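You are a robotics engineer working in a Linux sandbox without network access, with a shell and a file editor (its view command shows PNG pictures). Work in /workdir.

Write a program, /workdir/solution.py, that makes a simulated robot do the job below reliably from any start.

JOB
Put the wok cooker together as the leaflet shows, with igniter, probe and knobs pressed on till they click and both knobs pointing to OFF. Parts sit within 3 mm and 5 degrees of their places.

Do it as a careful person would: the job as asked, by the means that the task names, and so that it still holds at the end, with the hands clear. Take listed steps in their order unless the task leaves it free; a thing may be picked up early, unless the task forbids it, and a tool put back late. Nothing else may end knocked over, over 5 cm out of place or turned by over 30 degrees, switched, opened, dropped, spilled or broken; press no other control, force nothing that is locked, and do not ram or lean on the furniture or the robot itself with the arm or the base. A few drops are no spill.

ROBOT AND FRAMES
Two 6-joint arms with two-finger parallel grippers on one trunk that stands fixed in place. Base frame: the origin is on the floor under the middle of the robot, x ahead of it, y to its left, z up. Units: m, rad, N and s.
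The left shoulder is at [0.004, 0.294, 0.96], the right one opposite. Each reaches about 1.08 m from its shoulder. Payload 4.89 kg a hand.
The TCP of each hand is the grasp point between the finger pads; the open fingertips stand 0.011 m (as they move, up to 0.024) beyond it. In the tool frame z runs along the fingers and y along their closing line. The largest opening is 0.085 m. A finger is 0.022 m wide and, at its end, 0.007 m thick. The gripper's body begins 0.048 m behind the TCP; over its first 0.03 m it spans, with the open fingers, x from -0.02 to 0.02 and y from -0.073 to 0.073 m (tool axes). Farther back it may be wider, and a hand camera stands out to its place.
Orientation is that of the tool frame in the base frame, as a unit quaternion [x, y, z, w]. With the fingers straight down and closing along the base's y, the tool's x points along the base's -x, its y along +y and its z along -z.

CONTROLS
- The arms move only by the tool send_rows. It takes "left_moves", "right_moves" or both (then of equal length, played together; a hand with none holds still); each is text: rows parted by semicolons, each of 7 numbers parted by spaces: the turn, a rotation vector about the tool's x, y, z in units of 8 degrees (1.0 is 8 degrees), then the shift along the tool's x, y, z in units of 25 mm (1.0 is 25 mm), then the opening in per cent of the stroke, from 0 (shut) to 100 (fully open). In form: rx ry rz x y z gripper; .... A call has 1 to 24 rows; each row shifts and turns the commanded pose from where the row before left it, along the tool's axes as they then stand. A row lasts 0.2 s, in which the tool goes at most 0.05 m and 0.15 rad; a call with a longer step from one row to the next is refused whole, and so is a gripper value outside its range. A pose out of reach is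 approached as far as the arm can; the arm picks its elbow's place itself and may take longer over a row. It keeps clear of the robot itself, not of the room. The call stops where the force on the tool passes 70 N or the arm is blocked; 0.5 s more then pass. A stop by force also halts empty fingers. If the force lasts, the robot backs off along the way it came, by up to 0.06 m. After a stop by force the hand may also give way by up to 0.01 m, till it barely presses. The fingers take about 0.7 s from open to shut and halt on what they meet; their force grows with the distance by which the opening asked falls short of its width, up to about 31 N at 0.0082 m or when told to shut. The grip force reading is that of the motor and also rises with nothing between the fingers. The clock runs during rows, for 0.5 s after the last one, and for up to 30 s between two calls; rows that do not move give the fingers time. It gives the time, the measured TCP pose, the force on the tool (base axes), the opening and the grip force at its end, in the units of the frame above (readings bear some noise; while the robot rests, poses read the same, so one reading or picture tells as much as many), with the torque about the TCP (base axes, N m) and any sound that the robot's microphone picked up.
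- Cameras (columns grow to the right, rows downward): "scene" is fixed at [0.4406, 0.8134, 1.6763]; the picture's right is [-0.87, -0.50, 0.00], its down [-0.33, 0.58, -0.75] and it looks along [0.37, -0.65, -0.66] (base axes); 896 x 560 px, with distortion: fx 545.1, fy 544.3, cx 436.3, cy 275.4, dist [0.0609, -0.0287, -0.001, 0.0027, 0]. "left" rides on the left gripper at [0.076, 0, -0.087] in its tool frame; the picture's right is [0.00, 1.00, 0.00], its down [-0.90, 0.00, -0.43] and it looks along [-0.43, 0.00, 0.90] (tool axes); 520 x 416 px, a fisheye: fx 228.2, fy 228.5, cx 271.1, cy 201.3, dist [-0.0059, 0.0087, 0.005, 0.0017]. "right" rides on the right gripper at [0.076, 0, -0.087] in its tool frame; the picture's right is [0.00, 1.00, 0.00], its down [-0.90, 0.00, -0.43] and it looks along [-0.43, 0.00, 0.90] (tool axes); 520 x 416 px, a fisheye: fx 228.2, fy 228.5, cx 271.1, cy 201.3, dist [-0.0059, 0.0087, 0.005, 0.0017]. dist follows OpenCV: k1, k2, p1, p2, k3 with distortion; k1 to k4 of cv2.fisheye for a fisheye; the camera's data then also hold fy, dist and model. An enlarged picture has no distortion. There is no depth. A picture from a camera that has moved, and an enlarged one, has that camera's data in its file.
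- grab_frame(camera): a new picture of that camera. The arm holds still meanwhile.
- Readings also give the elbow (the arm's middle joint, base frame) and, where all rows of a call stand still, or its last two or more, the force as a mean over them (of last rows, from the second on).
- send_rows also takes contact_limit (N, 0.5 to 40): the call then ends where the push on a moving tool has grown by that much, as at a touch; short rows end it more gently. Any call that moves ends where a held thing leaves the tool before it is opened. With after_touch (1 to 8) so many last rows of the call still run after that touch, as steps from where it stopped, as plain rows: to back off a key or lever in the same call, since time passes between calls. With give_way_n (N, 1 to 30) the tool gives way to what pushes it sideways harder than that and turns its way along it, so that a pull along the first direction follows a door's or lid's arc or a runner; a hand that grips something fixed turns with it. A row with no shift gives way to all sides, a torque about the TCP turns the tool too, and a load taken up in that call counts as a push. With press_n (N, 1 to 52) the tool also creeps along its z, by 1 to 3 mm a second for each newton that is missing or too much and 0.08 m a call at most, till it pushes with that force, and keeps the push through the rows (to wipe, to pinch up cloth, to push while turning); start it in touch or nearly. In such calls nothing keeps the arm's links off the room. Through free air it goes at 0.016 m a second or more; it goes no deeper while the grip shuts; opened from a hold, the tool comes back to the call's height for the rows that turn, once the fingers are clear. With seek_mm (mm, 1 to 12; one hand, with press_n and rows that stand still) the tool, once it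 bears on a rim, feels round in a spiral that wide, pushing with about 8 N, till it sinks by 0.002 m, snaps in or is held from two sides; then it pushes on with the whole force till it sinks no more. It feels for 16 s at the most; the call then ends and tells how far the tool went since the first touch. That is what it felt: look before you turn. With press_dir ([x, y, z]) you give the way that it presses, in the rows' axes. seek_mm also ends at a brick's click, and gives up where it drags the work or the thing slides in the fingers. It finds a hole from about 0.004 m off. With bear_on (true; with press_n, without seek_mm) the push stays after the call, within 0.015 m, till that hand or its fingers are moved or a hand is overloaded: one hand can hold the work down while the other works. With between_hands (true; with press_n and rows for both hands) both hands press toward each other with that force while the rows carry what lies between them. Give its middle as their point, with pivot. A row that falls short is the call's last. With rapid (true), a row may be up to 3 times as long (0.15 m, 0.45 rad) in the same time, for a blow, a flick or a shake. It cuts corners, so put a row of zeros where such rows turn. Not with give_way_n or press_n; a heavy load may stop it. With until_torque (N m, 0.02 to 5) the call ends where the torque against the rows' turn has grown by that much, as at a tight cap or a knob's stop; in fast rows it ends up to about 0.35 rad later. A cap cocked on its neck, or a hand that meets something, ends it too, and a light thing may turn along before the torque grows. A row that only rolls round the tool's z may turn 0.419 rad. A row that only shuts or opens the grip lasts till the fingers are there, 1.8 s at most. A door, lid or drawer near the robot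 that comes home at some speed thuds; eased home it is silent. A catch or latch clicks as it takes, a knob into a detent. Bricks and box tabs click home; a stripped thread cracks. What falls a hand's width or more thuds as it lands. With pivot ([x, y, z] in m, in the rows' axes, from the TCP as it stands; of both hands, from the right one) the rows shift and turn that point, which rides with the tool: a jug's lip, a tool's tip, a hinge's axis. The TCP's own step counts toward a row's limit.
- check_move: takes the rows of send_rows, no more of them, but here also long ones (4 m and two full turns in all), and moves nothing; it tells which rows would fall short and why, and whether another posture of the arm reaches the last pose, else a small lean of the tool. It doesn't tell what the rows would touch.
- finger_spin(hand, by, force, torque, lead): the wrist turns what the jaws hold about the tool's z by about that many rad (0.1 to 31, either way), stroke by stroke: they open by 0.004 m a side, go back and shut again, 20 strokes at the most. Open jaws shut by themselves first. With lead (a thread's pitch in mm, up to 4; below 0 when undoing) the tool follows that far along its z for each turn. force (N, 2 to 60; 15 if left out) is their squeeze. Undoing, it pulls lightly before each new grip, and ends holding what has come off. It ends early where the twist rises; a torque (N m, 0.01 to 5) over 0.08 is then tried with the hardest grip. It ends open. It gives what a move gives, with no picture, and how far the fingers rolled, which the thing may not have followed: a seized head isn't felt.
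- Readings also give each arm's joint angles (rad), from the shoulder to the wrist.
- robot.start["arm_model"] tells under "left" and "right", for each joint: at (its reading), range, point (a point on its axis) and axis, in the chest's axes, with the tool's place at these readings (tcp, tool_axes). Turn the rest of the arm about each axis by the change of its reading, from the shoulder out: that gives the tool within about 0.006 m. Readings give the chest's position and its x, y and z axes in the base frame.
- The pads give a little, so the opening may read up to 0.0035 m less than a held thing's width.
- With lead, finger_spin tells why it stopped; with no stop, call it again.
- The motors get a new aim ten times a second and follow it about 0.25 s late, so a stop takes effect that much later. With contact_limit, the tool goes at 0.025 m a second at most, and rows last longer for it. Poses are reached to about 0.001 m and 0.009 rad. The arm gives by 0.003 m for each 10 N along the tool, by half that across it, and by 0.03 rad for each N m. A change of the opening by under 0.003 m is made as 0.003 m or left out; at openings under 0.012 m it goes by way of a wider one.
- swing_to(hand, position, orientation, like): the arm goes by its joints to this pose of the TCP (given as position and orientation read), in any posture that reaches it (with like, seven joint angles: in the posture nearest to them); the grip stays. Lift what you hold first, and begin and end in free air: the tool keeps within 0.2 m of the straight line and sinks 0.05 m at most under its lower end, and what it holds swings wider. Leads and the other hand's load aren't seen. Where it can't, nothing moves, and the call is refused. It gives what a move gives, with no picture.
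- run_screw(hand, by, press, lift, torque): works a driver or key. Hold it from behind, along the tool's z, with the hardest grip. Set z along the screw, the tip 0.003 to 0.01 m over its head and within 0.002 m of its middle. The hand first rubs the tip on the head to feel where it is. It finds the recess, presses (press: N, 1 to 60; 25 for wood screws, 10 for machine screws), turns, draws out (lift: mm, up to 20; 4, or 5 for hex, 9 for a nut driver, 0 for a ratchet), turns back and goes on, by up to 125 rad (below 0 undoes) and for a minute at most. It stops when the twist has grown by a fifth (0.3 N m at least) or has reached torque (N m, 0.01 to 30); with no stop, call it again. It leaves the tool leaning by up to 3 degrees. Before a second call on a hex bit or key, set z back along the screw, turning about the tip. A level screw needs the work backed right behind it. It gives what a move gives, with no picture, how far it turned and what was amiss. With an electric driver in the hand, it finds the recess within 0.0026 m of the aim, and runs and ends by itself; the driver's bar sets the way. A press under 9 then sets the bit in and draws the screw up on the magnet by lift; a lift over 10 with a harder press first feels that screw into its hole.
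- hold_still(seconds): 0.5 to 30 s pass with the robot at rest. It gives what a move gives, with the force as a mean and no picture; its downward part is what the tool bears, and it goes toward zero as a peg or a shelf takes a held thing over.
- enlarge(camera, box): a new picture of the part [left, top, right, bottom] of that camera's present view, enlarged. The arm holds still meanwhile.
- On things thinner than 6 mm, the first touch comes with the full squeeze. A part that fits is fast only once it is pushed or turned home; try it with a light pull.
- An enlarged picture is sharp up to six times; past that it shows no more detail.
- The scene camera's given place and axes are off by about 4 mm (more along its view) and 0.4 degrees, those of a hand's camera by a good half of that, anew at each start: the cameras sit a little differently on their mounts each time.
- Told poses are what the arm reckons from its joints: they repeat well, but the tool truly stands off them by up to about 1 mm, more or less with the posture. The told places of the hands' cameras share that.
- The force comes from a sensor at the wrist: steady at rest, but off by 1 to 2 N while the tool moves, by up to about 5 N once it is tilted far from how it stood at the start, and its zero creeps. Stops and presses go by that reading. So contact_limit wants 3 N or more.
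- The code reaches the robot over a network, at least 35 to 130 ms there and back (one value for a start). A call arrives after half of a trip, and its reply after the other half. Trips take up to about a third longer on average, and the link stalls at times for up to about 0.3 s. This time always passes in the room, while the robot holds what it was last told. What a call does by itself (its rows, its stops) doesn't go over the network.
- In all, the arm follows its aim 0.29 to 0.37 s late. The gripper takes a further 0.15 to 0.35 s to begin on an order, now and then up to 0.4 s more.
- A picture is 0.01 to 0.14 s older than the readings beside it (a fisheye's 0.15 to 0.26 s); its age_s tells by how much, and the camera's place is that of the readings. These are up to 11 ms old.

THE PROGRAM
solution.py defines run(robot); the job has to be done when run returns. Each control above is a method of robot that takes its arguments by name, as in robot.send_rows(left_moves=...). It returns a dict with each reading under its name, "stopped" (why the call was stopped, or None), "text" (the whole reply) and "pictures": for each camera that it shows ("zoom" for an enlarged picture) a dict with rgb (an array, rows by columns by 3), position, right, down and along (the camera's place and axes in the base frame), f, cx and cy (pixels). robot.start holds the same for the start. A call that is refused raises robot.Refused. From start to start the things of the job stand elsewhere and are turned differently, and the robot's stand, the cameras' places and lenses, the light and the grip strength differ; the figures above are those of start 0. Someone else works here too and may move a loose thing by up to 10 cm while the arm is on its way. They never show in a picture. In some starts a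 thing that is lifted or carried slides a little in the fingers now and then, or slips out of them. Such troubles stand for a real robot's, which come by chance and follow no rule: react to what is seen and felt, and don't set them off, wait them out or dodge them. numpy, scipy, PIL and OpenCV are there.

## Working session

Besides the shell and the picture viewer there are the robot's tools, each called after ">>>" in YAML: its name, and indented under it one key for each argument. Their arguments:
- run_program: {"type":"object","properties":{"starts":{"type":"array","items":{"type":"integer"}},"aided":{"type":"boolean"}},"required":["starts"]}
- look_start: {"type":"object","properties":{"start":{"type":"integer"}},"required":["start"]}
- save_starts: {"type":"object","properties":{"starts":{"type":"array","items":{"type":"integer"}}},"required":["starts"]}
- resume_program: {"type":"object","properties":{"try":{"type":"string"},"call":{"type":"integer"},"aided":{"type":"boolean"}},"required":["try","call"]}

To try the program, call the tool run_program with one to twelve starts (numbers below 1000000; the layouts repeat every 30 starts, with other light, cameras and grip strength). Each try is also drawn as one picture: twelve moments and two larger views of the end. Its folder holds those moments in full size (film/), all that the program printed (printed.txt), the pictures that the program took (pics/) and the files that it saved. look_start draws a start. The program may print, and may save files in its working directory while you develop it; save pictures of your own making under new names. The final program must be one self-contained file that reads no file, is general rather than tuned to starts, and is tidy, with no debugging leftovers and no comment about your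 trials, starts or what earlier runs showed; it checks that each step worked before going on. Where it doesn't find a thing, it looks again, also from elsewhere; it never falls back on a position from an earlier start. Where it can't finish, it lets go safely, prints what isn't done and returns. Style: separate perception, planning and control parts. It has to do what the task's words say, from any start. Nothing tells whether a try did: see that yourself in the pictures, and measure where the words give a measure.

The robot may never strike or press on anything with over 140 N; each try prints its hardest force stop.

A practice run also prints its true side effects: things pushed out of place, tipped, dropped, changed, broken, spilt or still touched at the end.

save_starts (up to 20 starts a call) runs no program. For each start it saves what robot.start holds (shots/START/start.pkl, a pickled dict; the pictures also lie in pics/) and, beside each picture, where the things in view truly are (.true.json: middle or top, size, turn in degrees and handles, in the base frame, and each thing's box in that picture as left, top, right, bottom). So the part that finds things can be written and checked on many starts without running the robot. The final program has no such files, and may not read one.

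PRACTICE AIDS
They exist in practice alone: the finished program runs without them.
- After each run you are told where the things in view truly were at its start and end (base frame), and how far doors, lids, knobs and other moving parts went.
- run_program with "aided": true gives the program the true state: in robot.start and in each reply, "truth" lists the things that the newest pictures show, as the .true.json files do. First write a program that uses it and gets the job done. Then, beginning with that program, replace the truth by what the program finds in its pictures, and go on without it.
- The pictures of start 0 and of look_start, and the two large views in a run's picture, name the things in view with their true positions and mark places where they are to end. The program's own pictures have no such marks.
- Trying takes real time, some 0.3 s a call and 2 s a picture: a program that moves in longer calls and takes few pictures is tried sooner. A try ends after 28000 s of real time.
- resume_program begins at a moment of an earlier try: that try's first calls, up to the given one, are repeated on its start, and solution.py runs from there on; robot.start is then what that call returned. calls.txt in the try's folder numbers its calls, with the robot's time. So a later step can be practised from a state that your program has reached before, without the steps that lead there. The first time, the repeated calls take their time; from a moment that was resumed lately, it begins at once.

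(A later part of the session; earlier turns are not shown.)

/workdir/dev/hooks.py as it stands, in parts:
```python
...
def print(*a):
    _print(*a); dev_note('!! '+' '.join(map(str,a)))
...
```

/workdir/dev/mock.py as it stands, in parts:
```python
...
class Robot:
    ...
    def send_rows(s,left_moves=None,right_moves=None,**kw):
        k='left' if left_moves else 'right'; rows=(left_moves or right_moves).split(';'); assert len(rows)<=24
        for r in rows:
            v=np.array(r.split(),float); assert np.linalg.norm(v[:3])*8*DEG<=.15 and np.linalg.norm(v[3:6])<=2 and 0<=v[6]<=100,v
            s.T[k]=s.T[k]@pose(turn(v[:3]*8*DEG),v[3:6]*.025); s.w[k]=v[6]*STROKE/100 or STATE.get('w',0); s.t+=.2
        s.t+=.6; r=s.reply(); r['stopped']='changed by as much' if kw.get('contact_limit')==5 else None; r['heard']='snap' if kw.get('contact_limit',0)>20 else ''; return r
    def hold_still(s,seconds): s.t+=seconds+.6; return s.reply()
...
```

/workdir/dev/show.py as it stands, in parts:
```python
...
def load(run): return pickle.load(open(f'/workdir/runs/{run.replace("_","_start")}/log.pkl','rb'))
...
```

View /tmp/m.png

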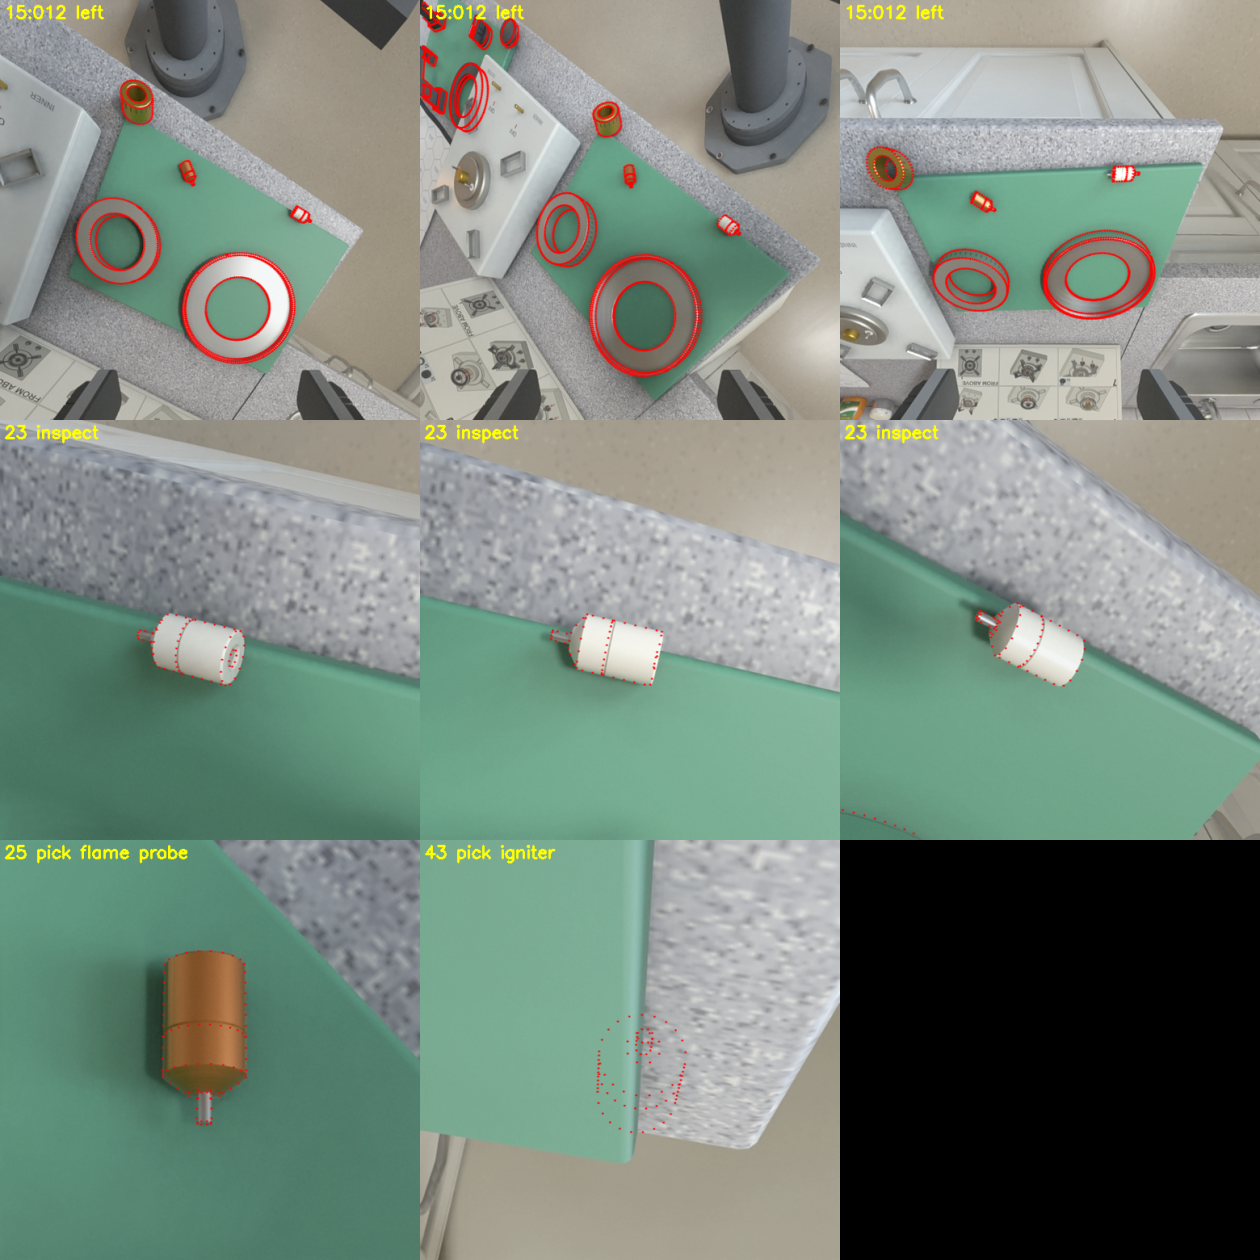

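View /workdir/runs/017_start1051/film.png

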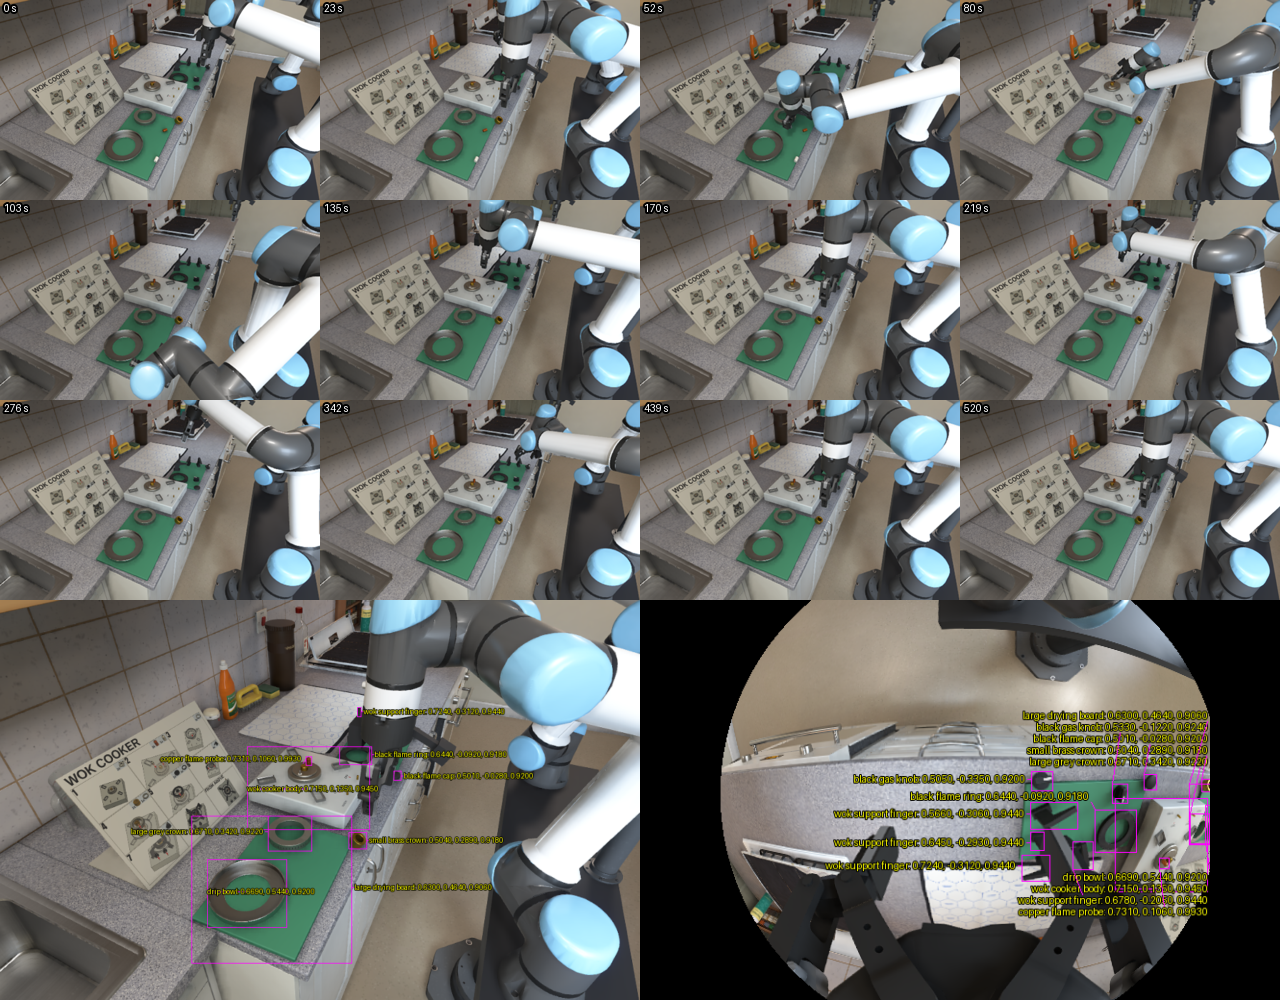

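```bash
cd /workdir; cat > /tmp/a.py <<'EOF'
import pickle,json,glob,re
L=pickle.load(open('runs/017_start1051/log.pkl','rb'))
for i in range(24,31):
    if L[i][0]=='reply': print(i,re.sub(r'right_[a-z_ ]*: [^\n]*\n','',L[i][2])[:420].replace('\n',' | '))
for t in json.load(open(glob.glob('shots/1/pics/*scene.true.json')[0])) if glob.glob('shots/1/pics/*scene.true.json') else []:
    print(t if not isinstance(t,dict) else {k:v for k,v in t.items() if k!='box'})
print([ (t['name'],t.get('centre')) for t in L[25][7]], [ (t['name'],t.get('centre')) for t in L[31][7]], [ (t['name'],t.get('centre')) for t in L[43][7]],sep='\n')
EOF
python3 /tmp/a.py; ls shots | head -40; ls -d runs/*start1 
```

```text
24 clock: 68.5 | left_position: [0.5709, 0.4234, 0.9719] | left_orientation: [-0.41, 0.827, -0.172, -0.343] | left_force: [-0.5, -1.2, 0.3] | left_ft_torque: [0.09, -0.13, -0.03] | left_opening: 0.0851 | left_grip_force: 0.1 | left_joint angles: [-0.44, 0.421, 0.0, 1.511, 1.208, 1.234, 0.354] | left_elbow: [0.2201, 0.4881, 1.3479] | left joints allow a turn about the tool's z of: [3.316, -2.618] | chest position: [-0.0, 0.0, 0.96] | chest ax
26 clock: 69.9 | left_position: [0.5652, 0.4147, 0.9638] | left_orientation: [-0.413, 0.827, -0.168, -0.343] | left_force: [-0.4, -0.9, 0.6] | left_ft_torque: [0.1, -0.13, -0.06] | left_opening: 0.0281 | left_grip_force: 0.1 | left_joint angles: [-0.428, 0.412, 0.0, 1.546, 1.236, 1.232, 0.368] | left_elbow: [0.2179, 0.4843, 1.3488] | left joints allow a turn about the tool's z of: [3.316, -2.618] | chest position: [-0.0, 0.0, 0.96] | chest a
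27 clock: 72.6 | left_position: [0.5499, 0.3949, 0.9383] | left_orientation: [-0.41, 0.827, -0.172, -0.344] | left_force: [-0.6, -0.7, 0.4] | left_ft_torque: [0.05, -0.12, -0.01] | left_opening: 0.0281 | left_grip_force: 0.0 | left_joint angles: [-0.41, 0.396, 0.0, 1.644, 1.319, 1.215, 0.375] | left_elbow: [0.2129, 0.4789, 1.3518] | left joints allow a turn about the tool's z of: [3.316, -2.618] | chest position: [-0.0, 0.0, 0.96] | chest ax
28 clock: 73.9 | left_position: [0.5501, 0.3949, 0.9382] | left_orientation: [-0.41, 0.827, -0.172, -0.344] | left_force: [-0.5, -0.8, 1.1] | left_mean force: [-0.48, -1.05, 0.82] | left_ft_torque: [0.09, -0.15, -0.01] | left_opening: 0.014 | left_grip_force: 33.5 | left_joint angles: [-0.41, 0.396, 0.0, 1.644, 1.319, 1.215, 0.375] | left_elbow: [0.2129, 0.4789, 1.3518] | left joints allow a turn about the tool's z of: [3.316, -2.618] | ches
29 clock: 75.4 | left_position: [0.5498, 0.3951, 0.97] | left_orientation: [-0.41, 0.827, -0.172, -0.344] | left_force: [-0.9, -1.0, 0.3] | left_ft_torque: [0.11, -0.17, -0.03] | left_opening: 0.014 | left_grip_force: 33.4 | left_joint angles: [-0.41, 0.365, 0.0, 1.6, 1.244, 1.215, 0.375] | left_elbow: [0.202, 0.4739, 1.3569] | left joints allow a turn about the tool's z of: [3.316, -2.618] | chest position: [-0.0, 0.0, 0.96] | chest axes: [
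30 clock: 80.5 | left_position: [0.7121, 0.1348, 1.0354] | left_orientation: [0.001, 0.925, 0.002, 0.38] | left_force: [1.0, -1.1, -2.6] | left_ft_torque: [0.1, -0.1, 0.14] | left_opening: 0.014 | left_grip_force: 33.9 | left_joint angles: [0.293, 0.353, 0.0, 1.813, 2.923, 1.78, 0.209] | left_elbow: [0.1989, 0.3709, 1.359] | left joints allow a turn about the tool's z of: [3.142, -2.793] | chest position: [-0.0, 0.0, 0.96] | chest axes: [[1.
time_s
things
[('wok cooker body', [0.715, 0.135, 0.945]), ('drip bowl', [0.669, 0.544, 0.92]), ('large grey crown', [0.671, 0.342, 0.922]), ('small brass crown', [0.504, 0.289, 0.918]), ('black flame ring', [0.644, -0.092, 0.918]), ('black flame cap', [0.501, -0.028, 0.92]), ('wok support finger', [0.678, -0.205, 0.944]), ('wok support finger', [0.645, -0.293, 0.944]), ('wok support finger', [0.566, -0.306, 0.944]), ('wok support finger', [0.724, -0.312, 0.944]), ('white igniter', [0.508, 0.544, 0.919]), ('copper flame probe', [0.542, 0.386, 0.919]), ('black gas knob', [0.505, -0.335, 0.92]), ('black gas knob', [0.533, -0.122, 0.924]), ('large drying board', [0.63, 0.464, 0.906]), ('cooker leaflet', [0.975, 0.42, 1.033])]
[('wok cooker body', [0.715, 0.135, 0.945]), ('drip bowl', [0.669, 0.544, 0.92]), ('large grey crown', [0.671, 0.342, 0.922]), ('small brass crown', [0.504, 0.289, 0.918]), ('black flame ring', [0.644, -0.092, 0.918]), ('black flame cap', [0.501, -0.028, 0.92]), ('wok support finger', [0.678, -0.205, 0.944]), ('wok support finger', [0.645, -0.293, 0.944]), ('wok support finger', [0.566, -0.306, 0.944]), ('wok support finger', [0.724, -0.312, 0.944]), ('white igniter', [0.514, 0.418, 0.007]), ('copper flame probe', [0.731, 0.135, 1.024]), ('black gas knob', [0.505, -0.335, 0.92]), ('black gas knob', [0.533, -0.122,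 0.924]), ('large drying board', [0.63, 0.464, 0.906]), ('small drying board', [0.613, -0.192, 0.906])]
[('wok cooker body', [0.715, 0.135, 0.945]), ('drip bowl', [0.669, 0.544, 0.92]), ('large grey crown', [0.671, 0.342, 0.922]), ('small brass crown', [0.504, 0.289, 0.918]), ('black flame ring', [0.644, -0.092, 0.918]), ('black flame cap', [0.501, -0.028, 0.92]), ('wok support finger', [0.678, -0.205, 0.944]), ('wok support finger', [0.645, -0.293, 0.944]), ('wok support finger', [0.566, -0.306, 0.944]), ('wok support finger', [0.724, -0.312, 0.944]), ('white igniter', [0.514, 0.418, 0.007]), ('copper flame probe', [0.731, 0.106, 0.993]), ('black gas knob', [0.505, -0.335, 0.92]), ('black gas knob', [0.533, -0.122, 0.924]), ('large drying board', [0.63, 0.464, 0.906])]
0
1
10
11
12
13
14
15
16
17
18
19
2
20
21
22
23
24
25
26
27
28
29
3
4
5
6
7
8
9
runs/008_start1
runs/009_start1
```

```bash
cd /workdir; cat src/40_planning.py
```

```text
# ======================================================================================
# Planning: reach, clearance, paths, viewpoints and grips
# ======================================================================================

BACK_OFF, LIFT = 48 * MM, 32 * MM  # the straight strokes along the fingers and upwards at a grip
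WIDE_GAP, NARROW_GAP = 7 * MM, 3 * MM  # between each open pad and the part
CAMERA_PLACE, CAMERA_TILT = np.array([76, 0, -87]) * MM, 25.4 * DEG


class Kinematics:
    """One arm with its elbow up. A posture is (heading, shoulder, elbow, hand pitch, hand swing, hand roll)."""

    UPPER_ARM, FOREARM, WRIST_SIDE, WRIST_LINK, HAND = 0.425, 0.392, 0.134, 0.1, 0.242
    LOW = np.array([-2.0, -1.0, 0.25, -1.5, -1.15, -2.9])
    HIGH = np.array([2.0, 1.6, 2.6, 1.15, 1.15, 2.9])

    def __init__(self, side, chest):
        self.sign = 1 if side == "left" else -1
        self.base = np.add(chest, [0.06, 0.42 * self.sign, 0])

    @staticmethod
    def axes(heading):
        c, s = np.cos(heading), np.sin(heading)
        return np.stack([c, s, 0 * c], -1), np.stack([-s, c, 0 * c], -1)

    def postures(self, tools):
        x, z = tools[..., :3, 0], tools[..., :3, 2]
        wrist = tools[..., :3, 3] - self.HAND * z - self.base
        aside = np.arcsin(np.minimum(self.WRIST_SIDE / np.hypot(wrist[..., 0], wrist[..., 1]), 1))
        heading = np.arctan2(wrist[..., 1], wrist[..., 0]) + self.sign * aside
        ahead, left = self.axes(heading)
        swing = np.arcsin(np.clip(np.sum(z * left, -1), -1, 1))
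        pitch = np.arctan2(-np.sum(z * ahead, -1), -z[..., 2])
        link = np.cos(pitch)[..., None] * ahead - np.sin(pitch)[..., None] * UP
        end = wrist - self.WRIST_LINK * link
        out, up = np.sum(end * ahead, -1), end[..., 2]
        bend = (out ** 2 + up ** 2 - self.UPPER_ARM ** 2 - self.FOREARM ** 2) / (2 * self.UPPER_ARM * self.FOREARM)
        elbow = np.arccos(np.clip(bend, -1, 1))
        shoulder = np.arctan2(out, up) - np.arctan2(self.FOREARM * np.sin(elbow),
                                                    self.UPPER_ARM + self.FOREARM * np.cos(elbow))
        roll = np.arctan2(np.sum(np.cross(x, link) * z, -1), -np.sum(link * x, -1))
        return np.stack([heading, shoulder, elbow, pitch, swing, roll], -1)

    def links(self, postures):
        """The tool poses of postures, and points along the forearm and the wrist."""
        ahead, left = self.axes(postures[:, 0])
        _, shoulder, elbow, pitch, swing, roll = postures.T[..., None]
        joint = self.base + self.UPPER_ARM * (np.sin(shoulder) * ahead + np.cos(shoulder) * UP)
        end = joint + self.FOREARM * (np.sin(shoulder + elbow) * ahead + np.cos(shoulder + elbow) * UP)
        link = np.cos(pitch) * ahead - np.sin(pitch) * UP
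        corner = end - self.sign * self.WRIST_SIDE * left
        wrist = corner + self.WRIST_LINK * link
        z = np.sin(swing) * left - np.cos(swing) * (np.sin(pitch) * ahead + np.cos(pitch) * UP)
        x = -np.cos(roll) * link - np.sin(roll) * np.cross(z, link)
        points = [0.5 * joint + 0.5 * end, 0.25 * joint + 0.75 * end, end, (end + corner) / 2, corner, wrist]
        return poses_from(np.stack([x, np.cross(z, x), z], -1), wrist + self.HAND * z), np.stack(points, 1)

    def allows(self, postures):
        return np.all((postures > self.LOW) & (postures < self.HIGH), axis=-1)

    def strain(self, tools):
        """The cost of holding the tool at each pose; infinite out of reach or where the camera meets the arm."""
        postures = self.postures(tools)
        _, _, elbow, _, swing, roll = postures.T
        cost = 2 * np.maximum(0.7 - elbow, 0) ** 2 + 0.3 * swing ** 2 + 0.04 * roll ** 2
        cost[~self.allows(postures)] = np.inf
        near = np.flatnonzero(np.isfinite(cost))
        camera = apply(tools[near], CAMERA_PLACE[None] - 0.01 * UP)
        cost[near[np.linalg.norm(self.links(postures[near])[1][:, :3] - camera, axis=2).min(1) < 0.115]] = np.inf
        return cost


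def backed_off(tools, distance=BACK_OFF):
    return shifted(tools, -distance * tools[..., :3, 2])


def rolling_poses():
    """Tool poses with the shut fingertips' lowest edge at the origin and along x."""
    return np.array([pose(turn(EX * pitch * DEG)) @ shifted(grip.tool, np.sign(pitch) * 6.5 * MM * EY)
                     for grip in grip_at(np.zeros(3), -UP, EY, 0, 0) for pitch in (0, 15, -15, 30, -30)])


@lru_cache(None)
def pushing_poses(opening):
    """Tool poses, closing across y, with the lower fingertip about at the origin."""
    poses = []
    for lean, pitch in itertools.product(np.array([0, 20, -20, 34, -34, 41, -41, 48, -48, 56, -56]) * DEG, (0, 20 * DEG, -20 * DEG)):
        R = turn(EX * pitch) @ turn(EY * lean)
        middle = R @ EX * -np.sign(lean) * (opening / 2 + 3.25 * MM * (opening > 0))
        poses += [shifted(grip.tool, np.array([x, 0, z]) * MM) for grip in grip_at(middle, R @ -UP, R @ EX, opening, 0)
                  for x in (0, 2, -2) for z in (0, 2, 4) if lean or not opening]
    return np.array(poses)


@dataclass
class Rating:
    """For each arm and grip: the cost at one place, the part's pose that achieves it, and the pads' gap."""
    cost: np.ndarray
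    pose: np.ndarray
    gap: np.ndarray


@dataclass
class Move:
    """One carry of a part, to its seat or to a place where it can be gripped anew."""
    cost: float
    part: Part
    side: str
    grip: Grip
    source: np.ndarray
    gap: float
    target: np.ndarray
    seat: object


@dataclass
class Nudge:
    """A fingertip pushes a lying plug lengthwise, or bears down on it and rolls it."""
    cost: float
    part: Part
    side: str
    tool: np.ndarray    # where the stroke begins
    opening: float
    rolls: bool
    stroke: np.ndarray  # of the hand
    shift: np.ndarray   # of the plug


class Planner:
    REGRIP = 2.0  # the cost of putting a part down on the way
    NUDGE = 0.4   # the cost of shifting a plug before it is gripped
    TIGHT = 1.5   # the cost of a grip from which on that is worth a thought
    ARM_RADIUS = 0.06
    LITTER = 0.06  # how high things may stand on the counter unknown to the scene

    def __init__(self, scene, kinematics):
        self.scene, self.kinematics = scene, kinematics
        self.setbacks = []  # (kind, side, tool pose) of grips that did not work

    def gaps(self, tools, spheres, things, far):
        """The room round each sphere at each tool pose, up to far; behind the work stand things not modelled."""
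        points = apply(tools, spheres[:, :3]).reshape(-1, 3)
        radii = np.tile(spheres[:, 3], len(tools))
        reach = radii + np.tile(np.broadcast_to(far, len(spheres)), len(tools))
        rear = self.scene.middle[0] + 0.15 + np.minimum(0.7 * (points[:, 2] - self.scene.counter), 0.2)
        distance = np.minimum(self.scene.distance(points, things, reach), 0.8 * (rear - points[:, 0]))
        return (distance - radii).reshape(len(tools), len(spheres))

    def arm_gaps(self, side, tools, things):
        arm = self.kinematics[side]
        points = arm.links(arm.postures(tools))[1]
        distance = self.scene.distance(points.reshape(-1, 3), things, self.ARM_RADIUS + 0.05)
        return distance.reshape(points.shape[:2]).min(1) - self.ARM_RADIUS

    def crowding(self, tools, opening, things):
        """The cost of the hand's nearness to things; infinite where it would touch one."""
        spheres = hand_spheres(round(opening, 4))
        share = (self.gaps(tools, spheres, things, spheres[:, 4]) / spheres[:, 4]).min(1)
        return np.where(share > 0.05, 3.5 * np.maximum(1 - share, 0) ** 2, np.inf)

    def path(self, side, start, goal, opening, load=None):
        """Closely spaced tool poses from start to goal, arched as far as it takes to clear everything.

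        load is (part, its pose in the tool frame).
        """
        arm, spheres = self.kinematics[side], hand_spheres(round(opening, 4))[::2, :4]
        things = self.scene.things(*(load or ())[:1])
        if load:
            skin = apply(load[1], load[0].kind.shape.skin(12 * MM))
            spheres = np.vstack([spheres, np.column_stack([skin, np.zeros(len(skin))])])
        first, last = arm.postures(start), arm.postures(goal)
        best = None
        for rise in (0, 0.03, 0.06, 0.1, 0.15, 0.22, 0.3):
            raised = [posture - rise * np.eye(6)[1] for posture in (first, last)]
            postures = np.vstack([np.linspace(first, raised[0], 8), np.linspace(*raised, 60), np.linspace(raised[1], last, 8)])
            tools = arm.links(postures)[0]
            lowest = (apply(tools, spheres[:, :3])[..., 2] - spheres[:, 3]).min(1)
            room = np.minimum.reduce([self.gaps(tools, spheres, things, 0.03).min(1), self.arm_gaps(side, tools, things),
                                      np.maximum(lowest - self.scene.counter - self.LITTER, 0.008)])
            way = np.gradient(np.cumsum(np.append(0, pose_steps(tools))))
            cost = rise + 60 * np.sum(way * np.maximum(1 - room / 0.03, 0) ** 3)
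            if best is None or cost < best[0]:
                best = cost, tools
            if room.min() > 0.03:
                break
        return best[1]

    def viewpoint(self, side, now, point, azimuth, elevation, distance, above_axis=16 * DEG):
        """A tool pose whose camera sees the point, clear of the fingers, from about the given direction."""
        wish = turn(UP * azimuth * DEG) @ turn(EY * elevation * DEG) @ EX
        sights = unit(wish + lattice(np.arange(-0.15, 1.3, 0.15), np.arange(-0.45, 0.5, 0.15), [0]).reshape(-1, 3))
        sight_in_tool = turn(EY * (above_axis - CAMERA_TILT)) @ UP
        level = np.array([turn_onto(DOWN @ sight_in_tool, sight) @ DOWN for sight in sights])
        rolls = np.arange(-165, 166, 15) * DEG
        rotations = np.concatenate([turn(sights * roll) @ level for roll in rolls])
        sights = np.tile(sights, (len(rolls), 1))
        tools = poses_from(rotations, point - distance * sights - rotations @ CAMERA_PLACE)
        arm = self.kinematics[side]
        cost = (arm.strain(tools) + 3 * angle_between(sights, wish)
                + 0.25 * np.abs(arm.postures(tools) - arm.postures(now)).max(1))
        order = np.argsort(cost)[:200]
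        tools = tools[order[np.isfinite(cost[order])]]
        things = self.scene.things()
        free = (self.gaps(tools, hand_spheres(STROKE)[::2], things, 0.03).min(1, initial=1) > 0.025)
        free &= self.arm_gaps(side, tools, things) > 0.025
        return tools[np.argmax(free)] if free.any() else None

    def sighting(self, side, goal, width, load, aside):
        """A tool pose above goal, and some way aside of it if there is room, so that the load leaves its place in view."""
        (part, held), things = load, self.scene.things(load[0])
        tools = np.array([shifted(goal, height * UP + shift * unit(goal[:3, 1] * [1, 1, 0]))
                          for height in (LIFT, LIFT + 0.02) for shift in (aside, -aside, 0)])
        skin = apply(held, part.kind.shape.skin(6 * MM))
        spheres = np.vstack([hand_spheres(round(width, 4))[:, :4], np.column_stack([skin, np.zeros(len(skin))])])
        cost = self.kinematics[side].strain(tools) - 100 * np.minimum(self.gaps(tools, spheres, things, 0.012).min(1), 0.012)
        return tools[np.argmin(cost + [0, 0, 0.6, 0.2, 0.2, 0.8])]

    @staticmethod
    def holds(kind, T):
        """Every way to grip a part from above: the grip's number, the part's equivalent pose, the tool's pose."""
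        spins = np.eye(4)[None]
        if kind.round:
            topmost = np.arctan2(T[2, 1], T[2, 0]) if abs(T[2, 2]) < 0.99 else 0
            spins = poses_from(turn(np.outer(topmost + np.arange(0, 360, 10) * DEG, UP)), np.zeros((36, 3)))
        index, poses = np.tile(np.arange(len(kind.grips)), len(spins)), np.repeat(T @ spins, len(kind.grips), 0)
        tools = poses @ np.array([grip.tool for grip in kind.grips])[index]
        downward = tools[:, 2, 2] < -0.2
        return index[downward], poses[downward], tools[downward]

    def effort(self, side, tools):
        """The cost of gripping at each pose, with the strokes before and after, as far as reach goes."""
        arm = self.kinematics[side]
        cost = arm.strain(tools) + 0.4 * np.arccos(np.clip(-tools[:, 2, 2], -1, 1)) ** 2
        for stroke in (backed_off(tools), shifted(tools, LIFT * UP)):
            near = np.flatnonzero(np.isfinite(cost))
            cost[near[~arm.allows(arm.postures(stroke[near]))]] = np.inf
        return cost

    def distrust(self, kind, side, tools):
        """The cost of poses that are like those at which the hand has failed before."""
        return sum(1.5 * ((np.linalg.norm(tools[:, :3, 3] - tool[:3, 3], axis=1) < 0.03)
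                          & (np.sum(tools[:, :3, :3] * tool[:3, :3], axis=(1, 2)) > 2.7))
                   for k, s, tool in self.setbacks if k is kind and s == side)

    def rate(self, kind, T, things, gaps):
        """Rate all grips on a part at pose T among the things."""
        index, poses, tools = self.holds(kind, T)
        widths = np.array([grip.width for grip in kind.grips])[index]
        effort = np.array([self.effort(side, tools) for side in self.kinematics])
        for row, side in zip(effort, self.kinematics):
            near = np.flatnonzero(np.isfinite(row))
            row[near[self.arm_gaps(side, tools[near], things) < 0.015]] = np.inf
            row += self.distrust(kind, side, tools)
        crowding = np.full((len(gaps), len(tools)), np.inf)
        for width in np.unique(widths):
            live = np.flatnonzero((widths == width) & np.isfinite(effort).any(0))
            shut = self.stroke_crowding(tools[live], [lift * UP for lift in (0, 0.014, LIFT)], width, things)
            live, shut = live[np.isfinite(shut)], shut[np.isfinite(shut)]
            backs = [-back * tools[live, :3, 2] for back in (0, 0.012, 0.03, BACK_OFF)]
            for row, gap in zip(crowding, gaps):
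                opened = self.stroke_crowding(tools[live], backs, width + 2 * gap, things + [(kind.shape, T)])
                row[live] = np.maximum(shut, opened) + 0.3 * (gap < max(gaps))
        cost = effort + crowding.min(0)
        per_grip = np.where(index == np.arange(len(kind.grips))[:, None], cost[:, None], np.inf)
        best = per_grip.argmin(2)
        return Rating(per_grip.min(2), poses[best], np.array(gaps)[crowding.argmin(0)][best])

    def rate_seat(self, part, seat):
        place = shifted(self.scene.cooker @ seat.place, seat.drop * MM * UP)
        rating = self.rate(part.kind, place, self.scene.things(part), [NARROW_GAP])
        rating.pose = shifted(rating.pose, -seat.drop * MM * UP)
        if seat.clicks:  # a hand that leans far presses badly
            rating.cost += [3 * ramp(angle_between(grip.tool[:3, 2], -UP), 46 * DEG, 66 * DEG) for grip in part.kind.grips]
        return rating

    def stroke_crowding(self, tools, offsets, opening, things):
        worst = np.zeros(len(tools))
        for offset in offsets:
            live = np.flatnonzero(np.isfinite(worst))
            worst[live] = np.maximum(worst[live], self.crowding(shifted(tools, offset)[live], opening, things))
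        return worst

    def waystations(self, part):
        """Free resting poses for a part on the boards and the cooker's top, with the least cost of each grip there."""
        kind, things = part.kind, self.scene.things(part)
        headings = turn(np.outer(np.arange(12), UP) * 30 * DEG)
        attitudes = [np.eye(3)] if kind.round else list(headings)
        for R in (turn(np.array(side) * DEG) for side in kind.sides):
            if kind.round or R[2] @ part.pose[2, :3] > 0.5:
                attitudes += list(headings @ R)
        spots = np.vstack([apply(T, lattice(*(spaced(a + 0.02, b - 0.02, 0.03) for a, b in shape.solids[0].box.T[:2]),
                                            [0]).reshape(-1, 3)) for shape, T in self.scene.fixtures()])
        stations, bounds = [], []
        for R in attitudes:
            skin = kind.shape.skin(6 * MM) @ R.T
            foot = (skin.min(0) + skin.max(0)) / 2 * [1, 1, 0] + skin[:, 2].min() * UP
            outline = cv2.convexHull(np.float32(skin[:, :2] - foot[:2]))[:, 0]
            outline = np.vstack([outline * (1 + 0.012 / np.linalg.norm(outline, axis=1, keepdims=True)), outline / 2, [(0, 0)]])
            points = (spots[:, None] + np.insert(outline, 2, 0, axis=1)).reshape(-1, 3)
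            borne = self.scene.distance(points - 3 * MM * UP, self.scene.fixtures()).reshape(len(spots), -1).max(1) < -2 * MM
            free = self.scene.distance(points + 8 * MM * UP, things).reshape(len(spots), -1).min(1) > 7 * MM
            places = poses_from(R, spots[borne & free] - foot)
            index, _, tools = self.holds(kind, pose(R, -foot))
            above = np.array([(apply(tool, hand_spheres(round(kind.grips[i].width + 2 * NARROW_GAP, 4))[:, :3])[:, 2]
                               - hand_spheres(STROKE)[:, 3]).min() > 0 for i, tool in zip(index, tools)])
            index, tools = index[above], tools[above]
            for place in places:
                bound = np.full((len(self.kinematics), len(kind.grips)), np.inf)
                for row, side in zip(bound, self.kinematics):
                    np.minimum.at(row, index, self.effort(side, shifted(tools, place[:3, 3] + foot)))
                stations.append(place)
                bounds.append(bound)
        return stations, np.array(bounds)

    def best_move(self, parts, seats):
        """The cheapest next carry that leads one of the parts to one of the seats; None if there is none."""
        moves, places, picks = [], {}, {}
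        for part in parts:
            kind = part.kind
            for seat in seats:
                if seat.kind is kind and seat not in places:
                    places[seat] = self.rate_seat(part, seat)
            picks[part] = self.rate(kind, part.pose, self.scene.things(part), [WIDE_GAP, NARROW_GAP])
            moves += [self.move(part, picks[part], place, 0, seat) for seat, place in places.items()
                      if seat.kind is kind]
        for part in sorted(parts, key=lambda part: picks[part].cost.min()):
            finish = np.min([place.cost for seat, place in places.items() if seat.kind is part.kind], axis=0)
            limit = min([move.cost for move in moves], default=np.inf)
            if picks[part].cost.min() + finish.min() + self.REGRIP + 0.5 < limit:
                moves += self.detours(part, picks[part], finish, limit)
        return min((move for move in moves if np.isfinite(move.cost)), key=lambda move: move.cost, default=None)

    def move(self, part, pick, place, rest, seat):
        cost = pick.cost + place.cost + rest + [grip.cost for grip in part.kind.grips]
        best = np.unravel_index(np.argmin(cost), cost.shape)
        return Move(cost[best], part, list(self.kinematics)[best[0]], part.kind.grips[best[1]], pick.pose[best],
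                    pick.gap[best], place.pose[best], seat)

    def detours(self, part, pick, finish, limit):
        """The first carry of the best route by one or two waystations, which are rated in full only as needed."""
        stations, costs = self.waystations(part)
        grips, ratings = np.array([grip.cost for grip in part.kind.grips]), {}
        for _ in range(40 if stations else 0):
            by_one = (costs + grips + finish).min((1, 2)) + self.REGRIP
            onward = costs + by_one[:, None, None]
            by_two = (costs + grips + onward.min(0)).reshape(len(stations), -1)
            rest = np.minimum(by_one, by_two.min(1) + self.REGRIP)
            total = (pick.cost + grips + costs).min((1, 2)) + rest
            route = [np.argmin(total)]
            if not total[route[0]] < limit:
                break
            if rest[route[0]] < by_one[route[0]]:
                route.append(onward.reshape(len(stations), -1)[:, by_two[route[0]].argmin()].argmin())
            unrated = [k for k in route if k not in ratings]
            if not unrated:
                return [self.move(part, pick, ratings[route[0]], rest[route[0]], None)]
            for k in unrated:
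                ratings[k] = self.rate(part.kind, stations[k], self.scene.things(part), [WIDE_GAP])
                costs[k] = ratings[k].cost
            if len(ratings) % 12 < len(unrated):
                costs[[k not in ratings for k in range(len(stations))]] += 0.25
        return []

    def can_shift(self, part, T, shift):
        """Whether a plug at pose T has a free way over level ground that is known to be there."""
        skin = apply(T, PLUG.skin(3 * MM))
        floor, things = skin[:, 2].min(), self.scene.things(part)
        flank = skin[skin[:, 2] > floor + 4 * MM]
        rooms = [self.scene.distance(flank + share * shift, things).min() for share in np.linspace(0, 1, 12)]
        end = apply(T, PLUG.middle) + shift
        ground = self.scene.distance(np.array([[*end[:2], floor - 4 * MM]]), things)[0]
        return min(rooms) > min(rooms[0], 0) - 0.7 * MM and ground < -2 * MM and end[0] > min(self.scene.front - 10 * MM, end[0] - shift[0])

    def nudge(self, part, T, shift):
        """The best way to shift a plug that lies at pose T; its cost is infinite if there is none."""
        axis = unit(T[:3, 2] * [1, 1, 0])
        rolls = abs(shift @ axis) < 1 * MM
        axis = axis if rolls else unit(shift)
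        if rolls:
            point, stroke = apply(T, 10 * MM * UP) + 7 * MM * UP - shift / 2, 2 * shift
        else:
            point, stroke = apply(T, PLUG.middle) - 29 * MM * axis, shift + 5 * MM * axis
        frame = pose(np.column_stack([np.cross(axis, UP), axis, UP]), point)
        things = self.scene.things(part) + [(COOKER, shifted(self.scene.cooker, 4 * MM * UP))]
        nudges = []
        for opening in (0,) if rolls else (0, STROKE):
            tools = frame @ (rolling_poses() if rolls else pushing_poses(opening))
            offsets = [share * stroke - back * tools[:, :3, 2] for share in (0, 0.3, 0.6, 1) for back in (0, 0.02, BACK_OFF)]
            cost = self.stroke_crowding(tools, offsets, opening, things) / 3
            for side in self.kinematics:
                total = cost + np.maximum(self.effort(side, tools), self.effort(side, shifted(tools, stroke))) / 3
                total += self.distrust(part.kind, side, tools) / 3
                total[self.arm_gaps(side, tools, things) < 0.015] = np.inf
                nudges.append(Nudge(total.min(), part, side, tools[total.argmin()], opening, rolls, stroke, shift))
        return min(nudges, key=lambda nudge: nudge.cost)

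    def pick_cost(self, part, T):
        return self.rate(part.kind, T, self.scene.things(part), [WIDE_GAP, NARROW_GAP]).cost.min()

    def best_nudge(self, parts):
        """If all the parts are plugs that are hard to get at: the first of the nudges that ease that most."""
        plugs = [part for part in parts if part.kind.shape is PLUG and abs(part.pose[2, 2]) < 0.3]
        best, limit = None, min(self.pick_cost(part, part.pose) for part in parts) if plugs else 0
        for part in plugs if limit > self.TIGHT else []:
            axis = part.pose[:3, 2]
            along, aside = unit(axis * [1, 1, 0]), unit(np.cross(axis, UP))
            pushes = [push * MM * (along + skew * aside) for push in sorted(range(-90, 91, 15), key=abs)
                      for skew in (0, 0.07, -0.07)][2:]
            for push, roll in itertools.product(pushes, (0, 8, -8, 14, -14)):
                shifts = [shift for shift in (push, roll * MM * aside) if shift.any()]
                places = [part.pose, shifted(part.pose, push)][:len(shifts)]
                if not shifts or not all(self.can_shift(part, *leg) for leg in zip(places, shifts)):
                    continue
                cost = sum(self.NUDGE + 6 * np.linalg.norm(shift) for shift in shifts)
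                if cost < limit:
                    cost += self.pick_cost(part, shifted(part.pose, sum(shifts)))
                if cost < limit:
                    nudges = [self.nudge(part, *leg) for leg in zip(places, shifts)]
                    cost += sum(nudge.cost for nudge in nudges)
                    if cost < limit:
                        best, limit = nudges[0], cost
        return best
```

```bash
cd /workdir; cat src/50_control.py; cat src/00_head.py
```

```text
# ======================================================================================
# Control: one arm with its gripper and camera, and the pair of them
# ======================================================================================

class Trouble(Exception):
    """Something did not go as planned; another attempt may put it right."""


class Arm:
    LONGEST_ROW, MOST_ROWS = 45 * MM, 24
    GIVE = 0.15 * MM  # by how much the hand yields sideways for each newton

    def __init__(self, robot, side):
        self.robot, self.side = robot, side
        self.opening = STROKE  # as last ordered
        self.clicked = False   # whether a part was heard to click home, and not to come off again
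        self.note(robot.start)
        self.aim = self.tool   # where the rows sent so far have left the commanded pose
        self.fisheye = robot.start["pictures"][side]
        self.told_mount = inverse(self.tool) @ camera_pose(self.fisheye)
        self.mount = None

    def note(self, reply):
        rotation = Rotation.from_quat(reply[f"{self.side}_orientation"]).as_matrix()
        self.tool = pose(rotation, reply[f"{self.side}_position"])
        self.width = reply[f"{self.side}_opening"]
        self.force = np.array(reply[f"{self.side}_force"])
        heard = str(reply.get("heard", ""))
        home, off = max(heard.rfind("snap"), heard.rfind("click")), heard.rfind("pop")
        if home != off:
            self.clicked = home > off

    def call(self, control, **arguments):
        try:
            return control(**arguments)
        except self.robot.Refused as refusal:
            raise Trouble(f"the robot refused a call: {refusal}") from refusal

    def send(self, poses, loaded=False, **options):
        """Take the tool through the poses, a row each; gives why the robot stopped, or None.

        What a free hand misses its aim by is made up for in the next rows; a loaded one is bound to miss it.
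        """
        for first in range(0, len(poses), self.MOST_ROWS):
            rows, aim = [], self.aim
            for T in poses[first:first + self.MOST_ROWS]:
                step, aim = inverse(aim) @ T, T
                row = (*turn_vector(step[:3, :3]) / (8 * DEG), *step[:3, 3] / (25 * MM), 100 * self.opening / STROKE)
                rows.append(" ".join(f"{value:.4f}" for value in row))
            reply = self.call(self.robot.send_rows, **{f"{self.side}_moves": "; ".join(rows)}, **options)
            self.note(reply)
            miss = pose_steps(np.array([aim, self.tool]), 0.15)[0]
            dev_reply(self, reply, options, len(rows), miss)  #DEV
            if reply["stopped"]:
                self.aim = self.tool
                return reply["stopped"]
            self.aim = aim if loaded else between(aim, self.tool, 1 if miss > 2.5 * MM else 0.4)
            if miss > 20 * MM:
                self.aim = self.tool
                return "it fell short"
        return None

    def line(self, goal, step, start=None):
        start = self.aim if start is None else start
        count = int(pose_steps(np.array([start, goal]))[0] / step) + 1
        return [between(start, goal, (k + 1) / count) for k in range(count)]

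    def follow(self, path):
        """Move through free air along closely spaced poses, gently at both ends."""
        way = np.append(0, np.cumsum(pose_steps(path) + 1e-9))
        for count in itertools.count(1):
            rows = np.arange(1, count + 1)
            steps = np.minimum(np.minimum(rows * 0.018, rows[::-1] * 0.012), self.LONGEST_ROW)
            if steps.sum() >= way[-1]:
                break
        places = np.interp(np.cumsum(steps) * way[-1] / steps.sum(), way, np.arange(len(path)))
        poses = [between(path[int(p)], path[min(int(p) + 1, len(path) - 1)], p % 1) for p in places]
        stopped = self.send(poses + poses[-1:])
        if stopped:
            raise Trouble(f"the {self.side} arm stopped on its way: {stopped}")

    def glide(self, goal):
        self.follow(np.array([self.aim] + self.line(goal, 0.01)))

    def feel(self, goal, slow, force=4):
        """Move straight towards goal, slowly over the last stretch, till it takes the force; gives whether it did."""
        length = np.linalg.norm(goal[:3, 3] - self.aim[:3, 3])
        near = between(goal, self.aim, min(slow / max(length, 1e-6), 1))
        return self.send(self.line(near, 5 * MM) + self.line(goal, 1.5 * MM, near), True, contact_limit=force) is not None

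    def press(self, force, floor, unloaded):
        """Push down in steps, easing any sideways load, till a click, the force (over the unloaded reading) or a height."""
        for step in (3.5, *8 * [1.8]):
            load = self.force - unloaded
            if self.clicked or load[2] > force or self.tool[2, 3] < floor:
                break
            self.send(self.line(shifted(self.aim, load * [1, 1, 0] * self.GIVE - step * MM * UP), 2 * MM), True)
            dev_note(f"off press {(self.force - unloaded).round()} z{(self.tool[2, 3] - floor) * 1000:.1f}")  #DEV
        self.send([self.tool], True)

    def seek(self):
        """Feel round for the way in while bearing down on a rim."""
        self.send([self.aim] * 5, press_n=10, seek_mm=4, press_dir=(-self.aim[2, :3]).round(4).tolist())

    def set_opening(self, opening):
        self.opening = float(np.clip(opening, 0, STROKE))
        self.send([self.aim])

    def enlarged(self, box):
        box = np.clip(box, 0, np.tile(self.fisheye["rgb"].shape[1::-1], 2)).round().astype(int).tolist()
        reply = self.call(self.robot.enlarge, camera=self.side, box=box)
        dev_truth(reply)  #DEV
        return reply["pictures"]["zoom"]

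    def calibrate(self):
        """Find the camera's true place on the hand from its open fingers; gives whether it is known."""
        if self.mount is None:
            self.mount = calibrate_mount(self.enlarged([150, 190, 392, 330]), self.told_mount)
        return self.mount is not None

    def look(self, point, radius):
        """An enlarged view of what lies within radius of a point."""
        sight = apply(inverse(self.tool @ self.told_mount), point)
        distance, f = np.linalg.norm(sight), self.fisheye["f"]
        centre = (self.fisheye["cx"], self.fisheye["cy"]) + f * angle_between(sight, UP) * unit(sight[:2])
        half = max(f * np.arctan(radius / distance), 44)
        picture = self.enlarged(np.concatenate([centre - half, centre + half]))
        self.tool = camera_pose(picture) @ inverse(self.told_mount)
        mount = self.told_mount if self.mount is None else self.mount
        return View(picture, self.tool @ mount, (self.tool, self.width), distance)


class Rig:
    """Both arms at the counter. One at a time is out over it; the other waits at its side."""

    def __init__(self, arms, planner):
        self.arms, self.planner = arms, planner
        self.active = None
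        self.load = None  # (part, its pose in the tool frame) while the active hand holds one

    def travel(self, arm, goal):
        if self.active not in (None, arm):
            self.park(self.active)
        self.active = arm
        arm.follow(self.planner.path(arm.side, arm.aim, goal, max(arm.opening, arm.width), self.load))

    def park(self, arm):
        sign = self.planner.kinematics[arm.side].sign
        self.travel(arm, pose(DOWN, [0.42, 0.48 * sign, self.planner.scene.counter + 0.33]))
        self.active = None

    def nearest_arm(self, point):
        return min(self.arms.values(), key=lambda arm: np.linalg.norm(point - self.planner.kinematics[arm.side].base)
                   - 0.15 * (arm is self.active))

    def views_of(self, point, radius, distance, sights):
        """Views of a place by the empty hand, one for each (azimuth, elevation) that it can take up."""
        arm, views = self.nearest_arm(point), []
        for azimuth, elevation in sights:
            tool = self.planner.viewpoint(arm.side, arm.aim, point, azimuth, elevation, distance)
            if tool is not None:
                arm.opening = STROKE
                self.travel(arm, tool)
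                if arm.calibrate():
                    views.append(arm.look(point, radius))
        return views
"""Assemble the wok cooker as its leaflet shows.

Sections: geometry, models, perception, planning, control, and the job itself.
Poses are 4 x 4 matrices in the base frame; lengths are in metres unless a name says mm.
"""
import copy
import itertools
from dataclasses import dataclass
from functools import cached_property, lru_cache

import cv2
import numpy as np
from scipy import ndimage
from scipy.spatial.transform import Rotation

MM = 0.001
DEG = np.pi / 180
EX, EY, UP = np.eye(3)
```

```bash
cd /workdir; cp solution.py /tmp/solution_dev_backup.py; cat > solution.py <<'EOF'
def run(robot):
    def tell(tag):
        r = robot.grab_frame(camera="scene")
        print(tag, r["clock"], [(t["name"], t["centre"]) for t in r["truth"] if "igniter" in t["name"] or "probe" in t["name"] or "large drying" in t["name"]])
    tell("start")
    r = robot.hold_still(seconds=4); print(r.get("heard"), r["left_force"]); tell("held still")
    r = robot.send_rows(left_moves="0 0 0 0 0 0 0"); print(r.get("heard"), r["left_force"]); tell("shut")
    for k in range(4):
        r = robot.hold_still(seconds=1); print(r.get("heard"), r["left_force"]); tell("still")
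    r = robot.send_rows(left_moves="0 0 0 0.3 0 -0.3 0; 0 0 0 0.3 0 -0.3 0; 0 0 0 0.3 0 -0.3 0"); print(r.get("heard"), r["left_position"]); tell("lifted")
    for k in range(3):
        r = robot.hold_still(seconds=1); print(r.get("heard")); tell("still")
EOF
```

```text
(no output)
```

>>> resume_program:
  try: "017_start1051"
  call: 41
  aided: true

```text
start 1051: the program crashed; ended at 73 s after 1 calls; force stops 0; side effects: none; picture: runs/018_start1051/film.png
truly, at the start (base frame, m): wok cooker body middle [0.715, 0.135, 0.945], turned -90.0 degrees; drip bowl middle [0.669, 0.544, 0.92], turned -155.0 degrees; large grey crown middle [0.671, 0.342, 0.922], turned 102.0 degrees; small brass crown middle [0.504, 0.289, 0.918], turned -161.0 degrees; black flame ring middle [0.644, -0.092, 0.918], turned -87.0 degrees; black flame cap middle [0.501, -0.028, 0.92], turned -49.0 degrees; wok support finger middle [0.678, -0.205, 0.944], turned 23.0 degrees; wok support finger middle [0.645, -0.293, 0.944], turned -87.0 degrees; wok support finger middle [0.566, -0.306, 0.944], turned -62.0 degrees; wok support finger middle [0.724, -0.312, 0.944], turned 110.0 degrees; white igniter middle [0.508, 0.544, 0.919], turned 98.0 degrees; copper flame probe middle [0.542, 0.386, 0.919], turned -133.0 degrees; black gas knob middle [0.505, -0.335, 0.92], turned 12.0 degrees; black gas knob middle [0.533, -0.122, 0.924], turned -87.0 degrees; small drying board middle [0.613, -0.192, 0.906], turned -87.0 degrees
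truly, at the end (base frame, m): wok cooker body middle [0.715, 0.135, 0.945], turned -90.0 degrees; drip bowl middle [0.669, 0.544, 0.92], turned -155.0 degrees; large grey crown middle [0.671, 0.342, 0.922], turned 102.0 degrees; small brass crown middle [0.504, 0.289, 0.918], turned -161.0 degrees; black flame ring middle [0.644, -0.092, 0.918], turned -87.0 degrees; black flame cap middle [0.501, -0.028, 0.92], turned -49.0 degrees; wok support finger middle [0.678, -0.205, 0.944], turned 23.0 degrees; wok support finger middle [0.645, -0.293, 0.944], turned -87.0 degrees; wok support finger middle [0.566, -0.306, 0.944], turned -62.0 degrees; wok support finger middle [0.724, -0.312, 0.944], turned 110.0 degrees; white igniter middle [0.508, 0.544, 0.919], turned 98.0 degrees; copper flame probe middle [0.542, 0.386, 0.919], turned -133.0 degrees; black gas knob middle [0.505, -0.335, 0.92], turned 12.0 degrees; black gas knob middle [0.533, -0.122, 0.924], turned -87.0 degrees; large drying board middle [0.63, 0.464, 0.906], turned -88.0 degrees; cooker leaflet middle [0.975, 0.42, 1.033], turned -90.0 degrees
Traceback (most recent call last):
  File "solution.py", line 5, in run
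    tell("start")
    ~~~~^^^^^^^^^
  File "solution.py", line 4, in tell
    print(tag, r["clock"], [(t["name"], t["centre"]) for t in r["truth"] if "igniter" in t["name"] or "probe" in t["name"] or "large drying" in t["name"]])
               ~^^^^^^^^^
KeyError: 'clock'
```

```bash
cd /workdir; sed -i 's/print(tag, r\["clock"\], /print(tag, /' solution.py
```

```text
(no output)
```

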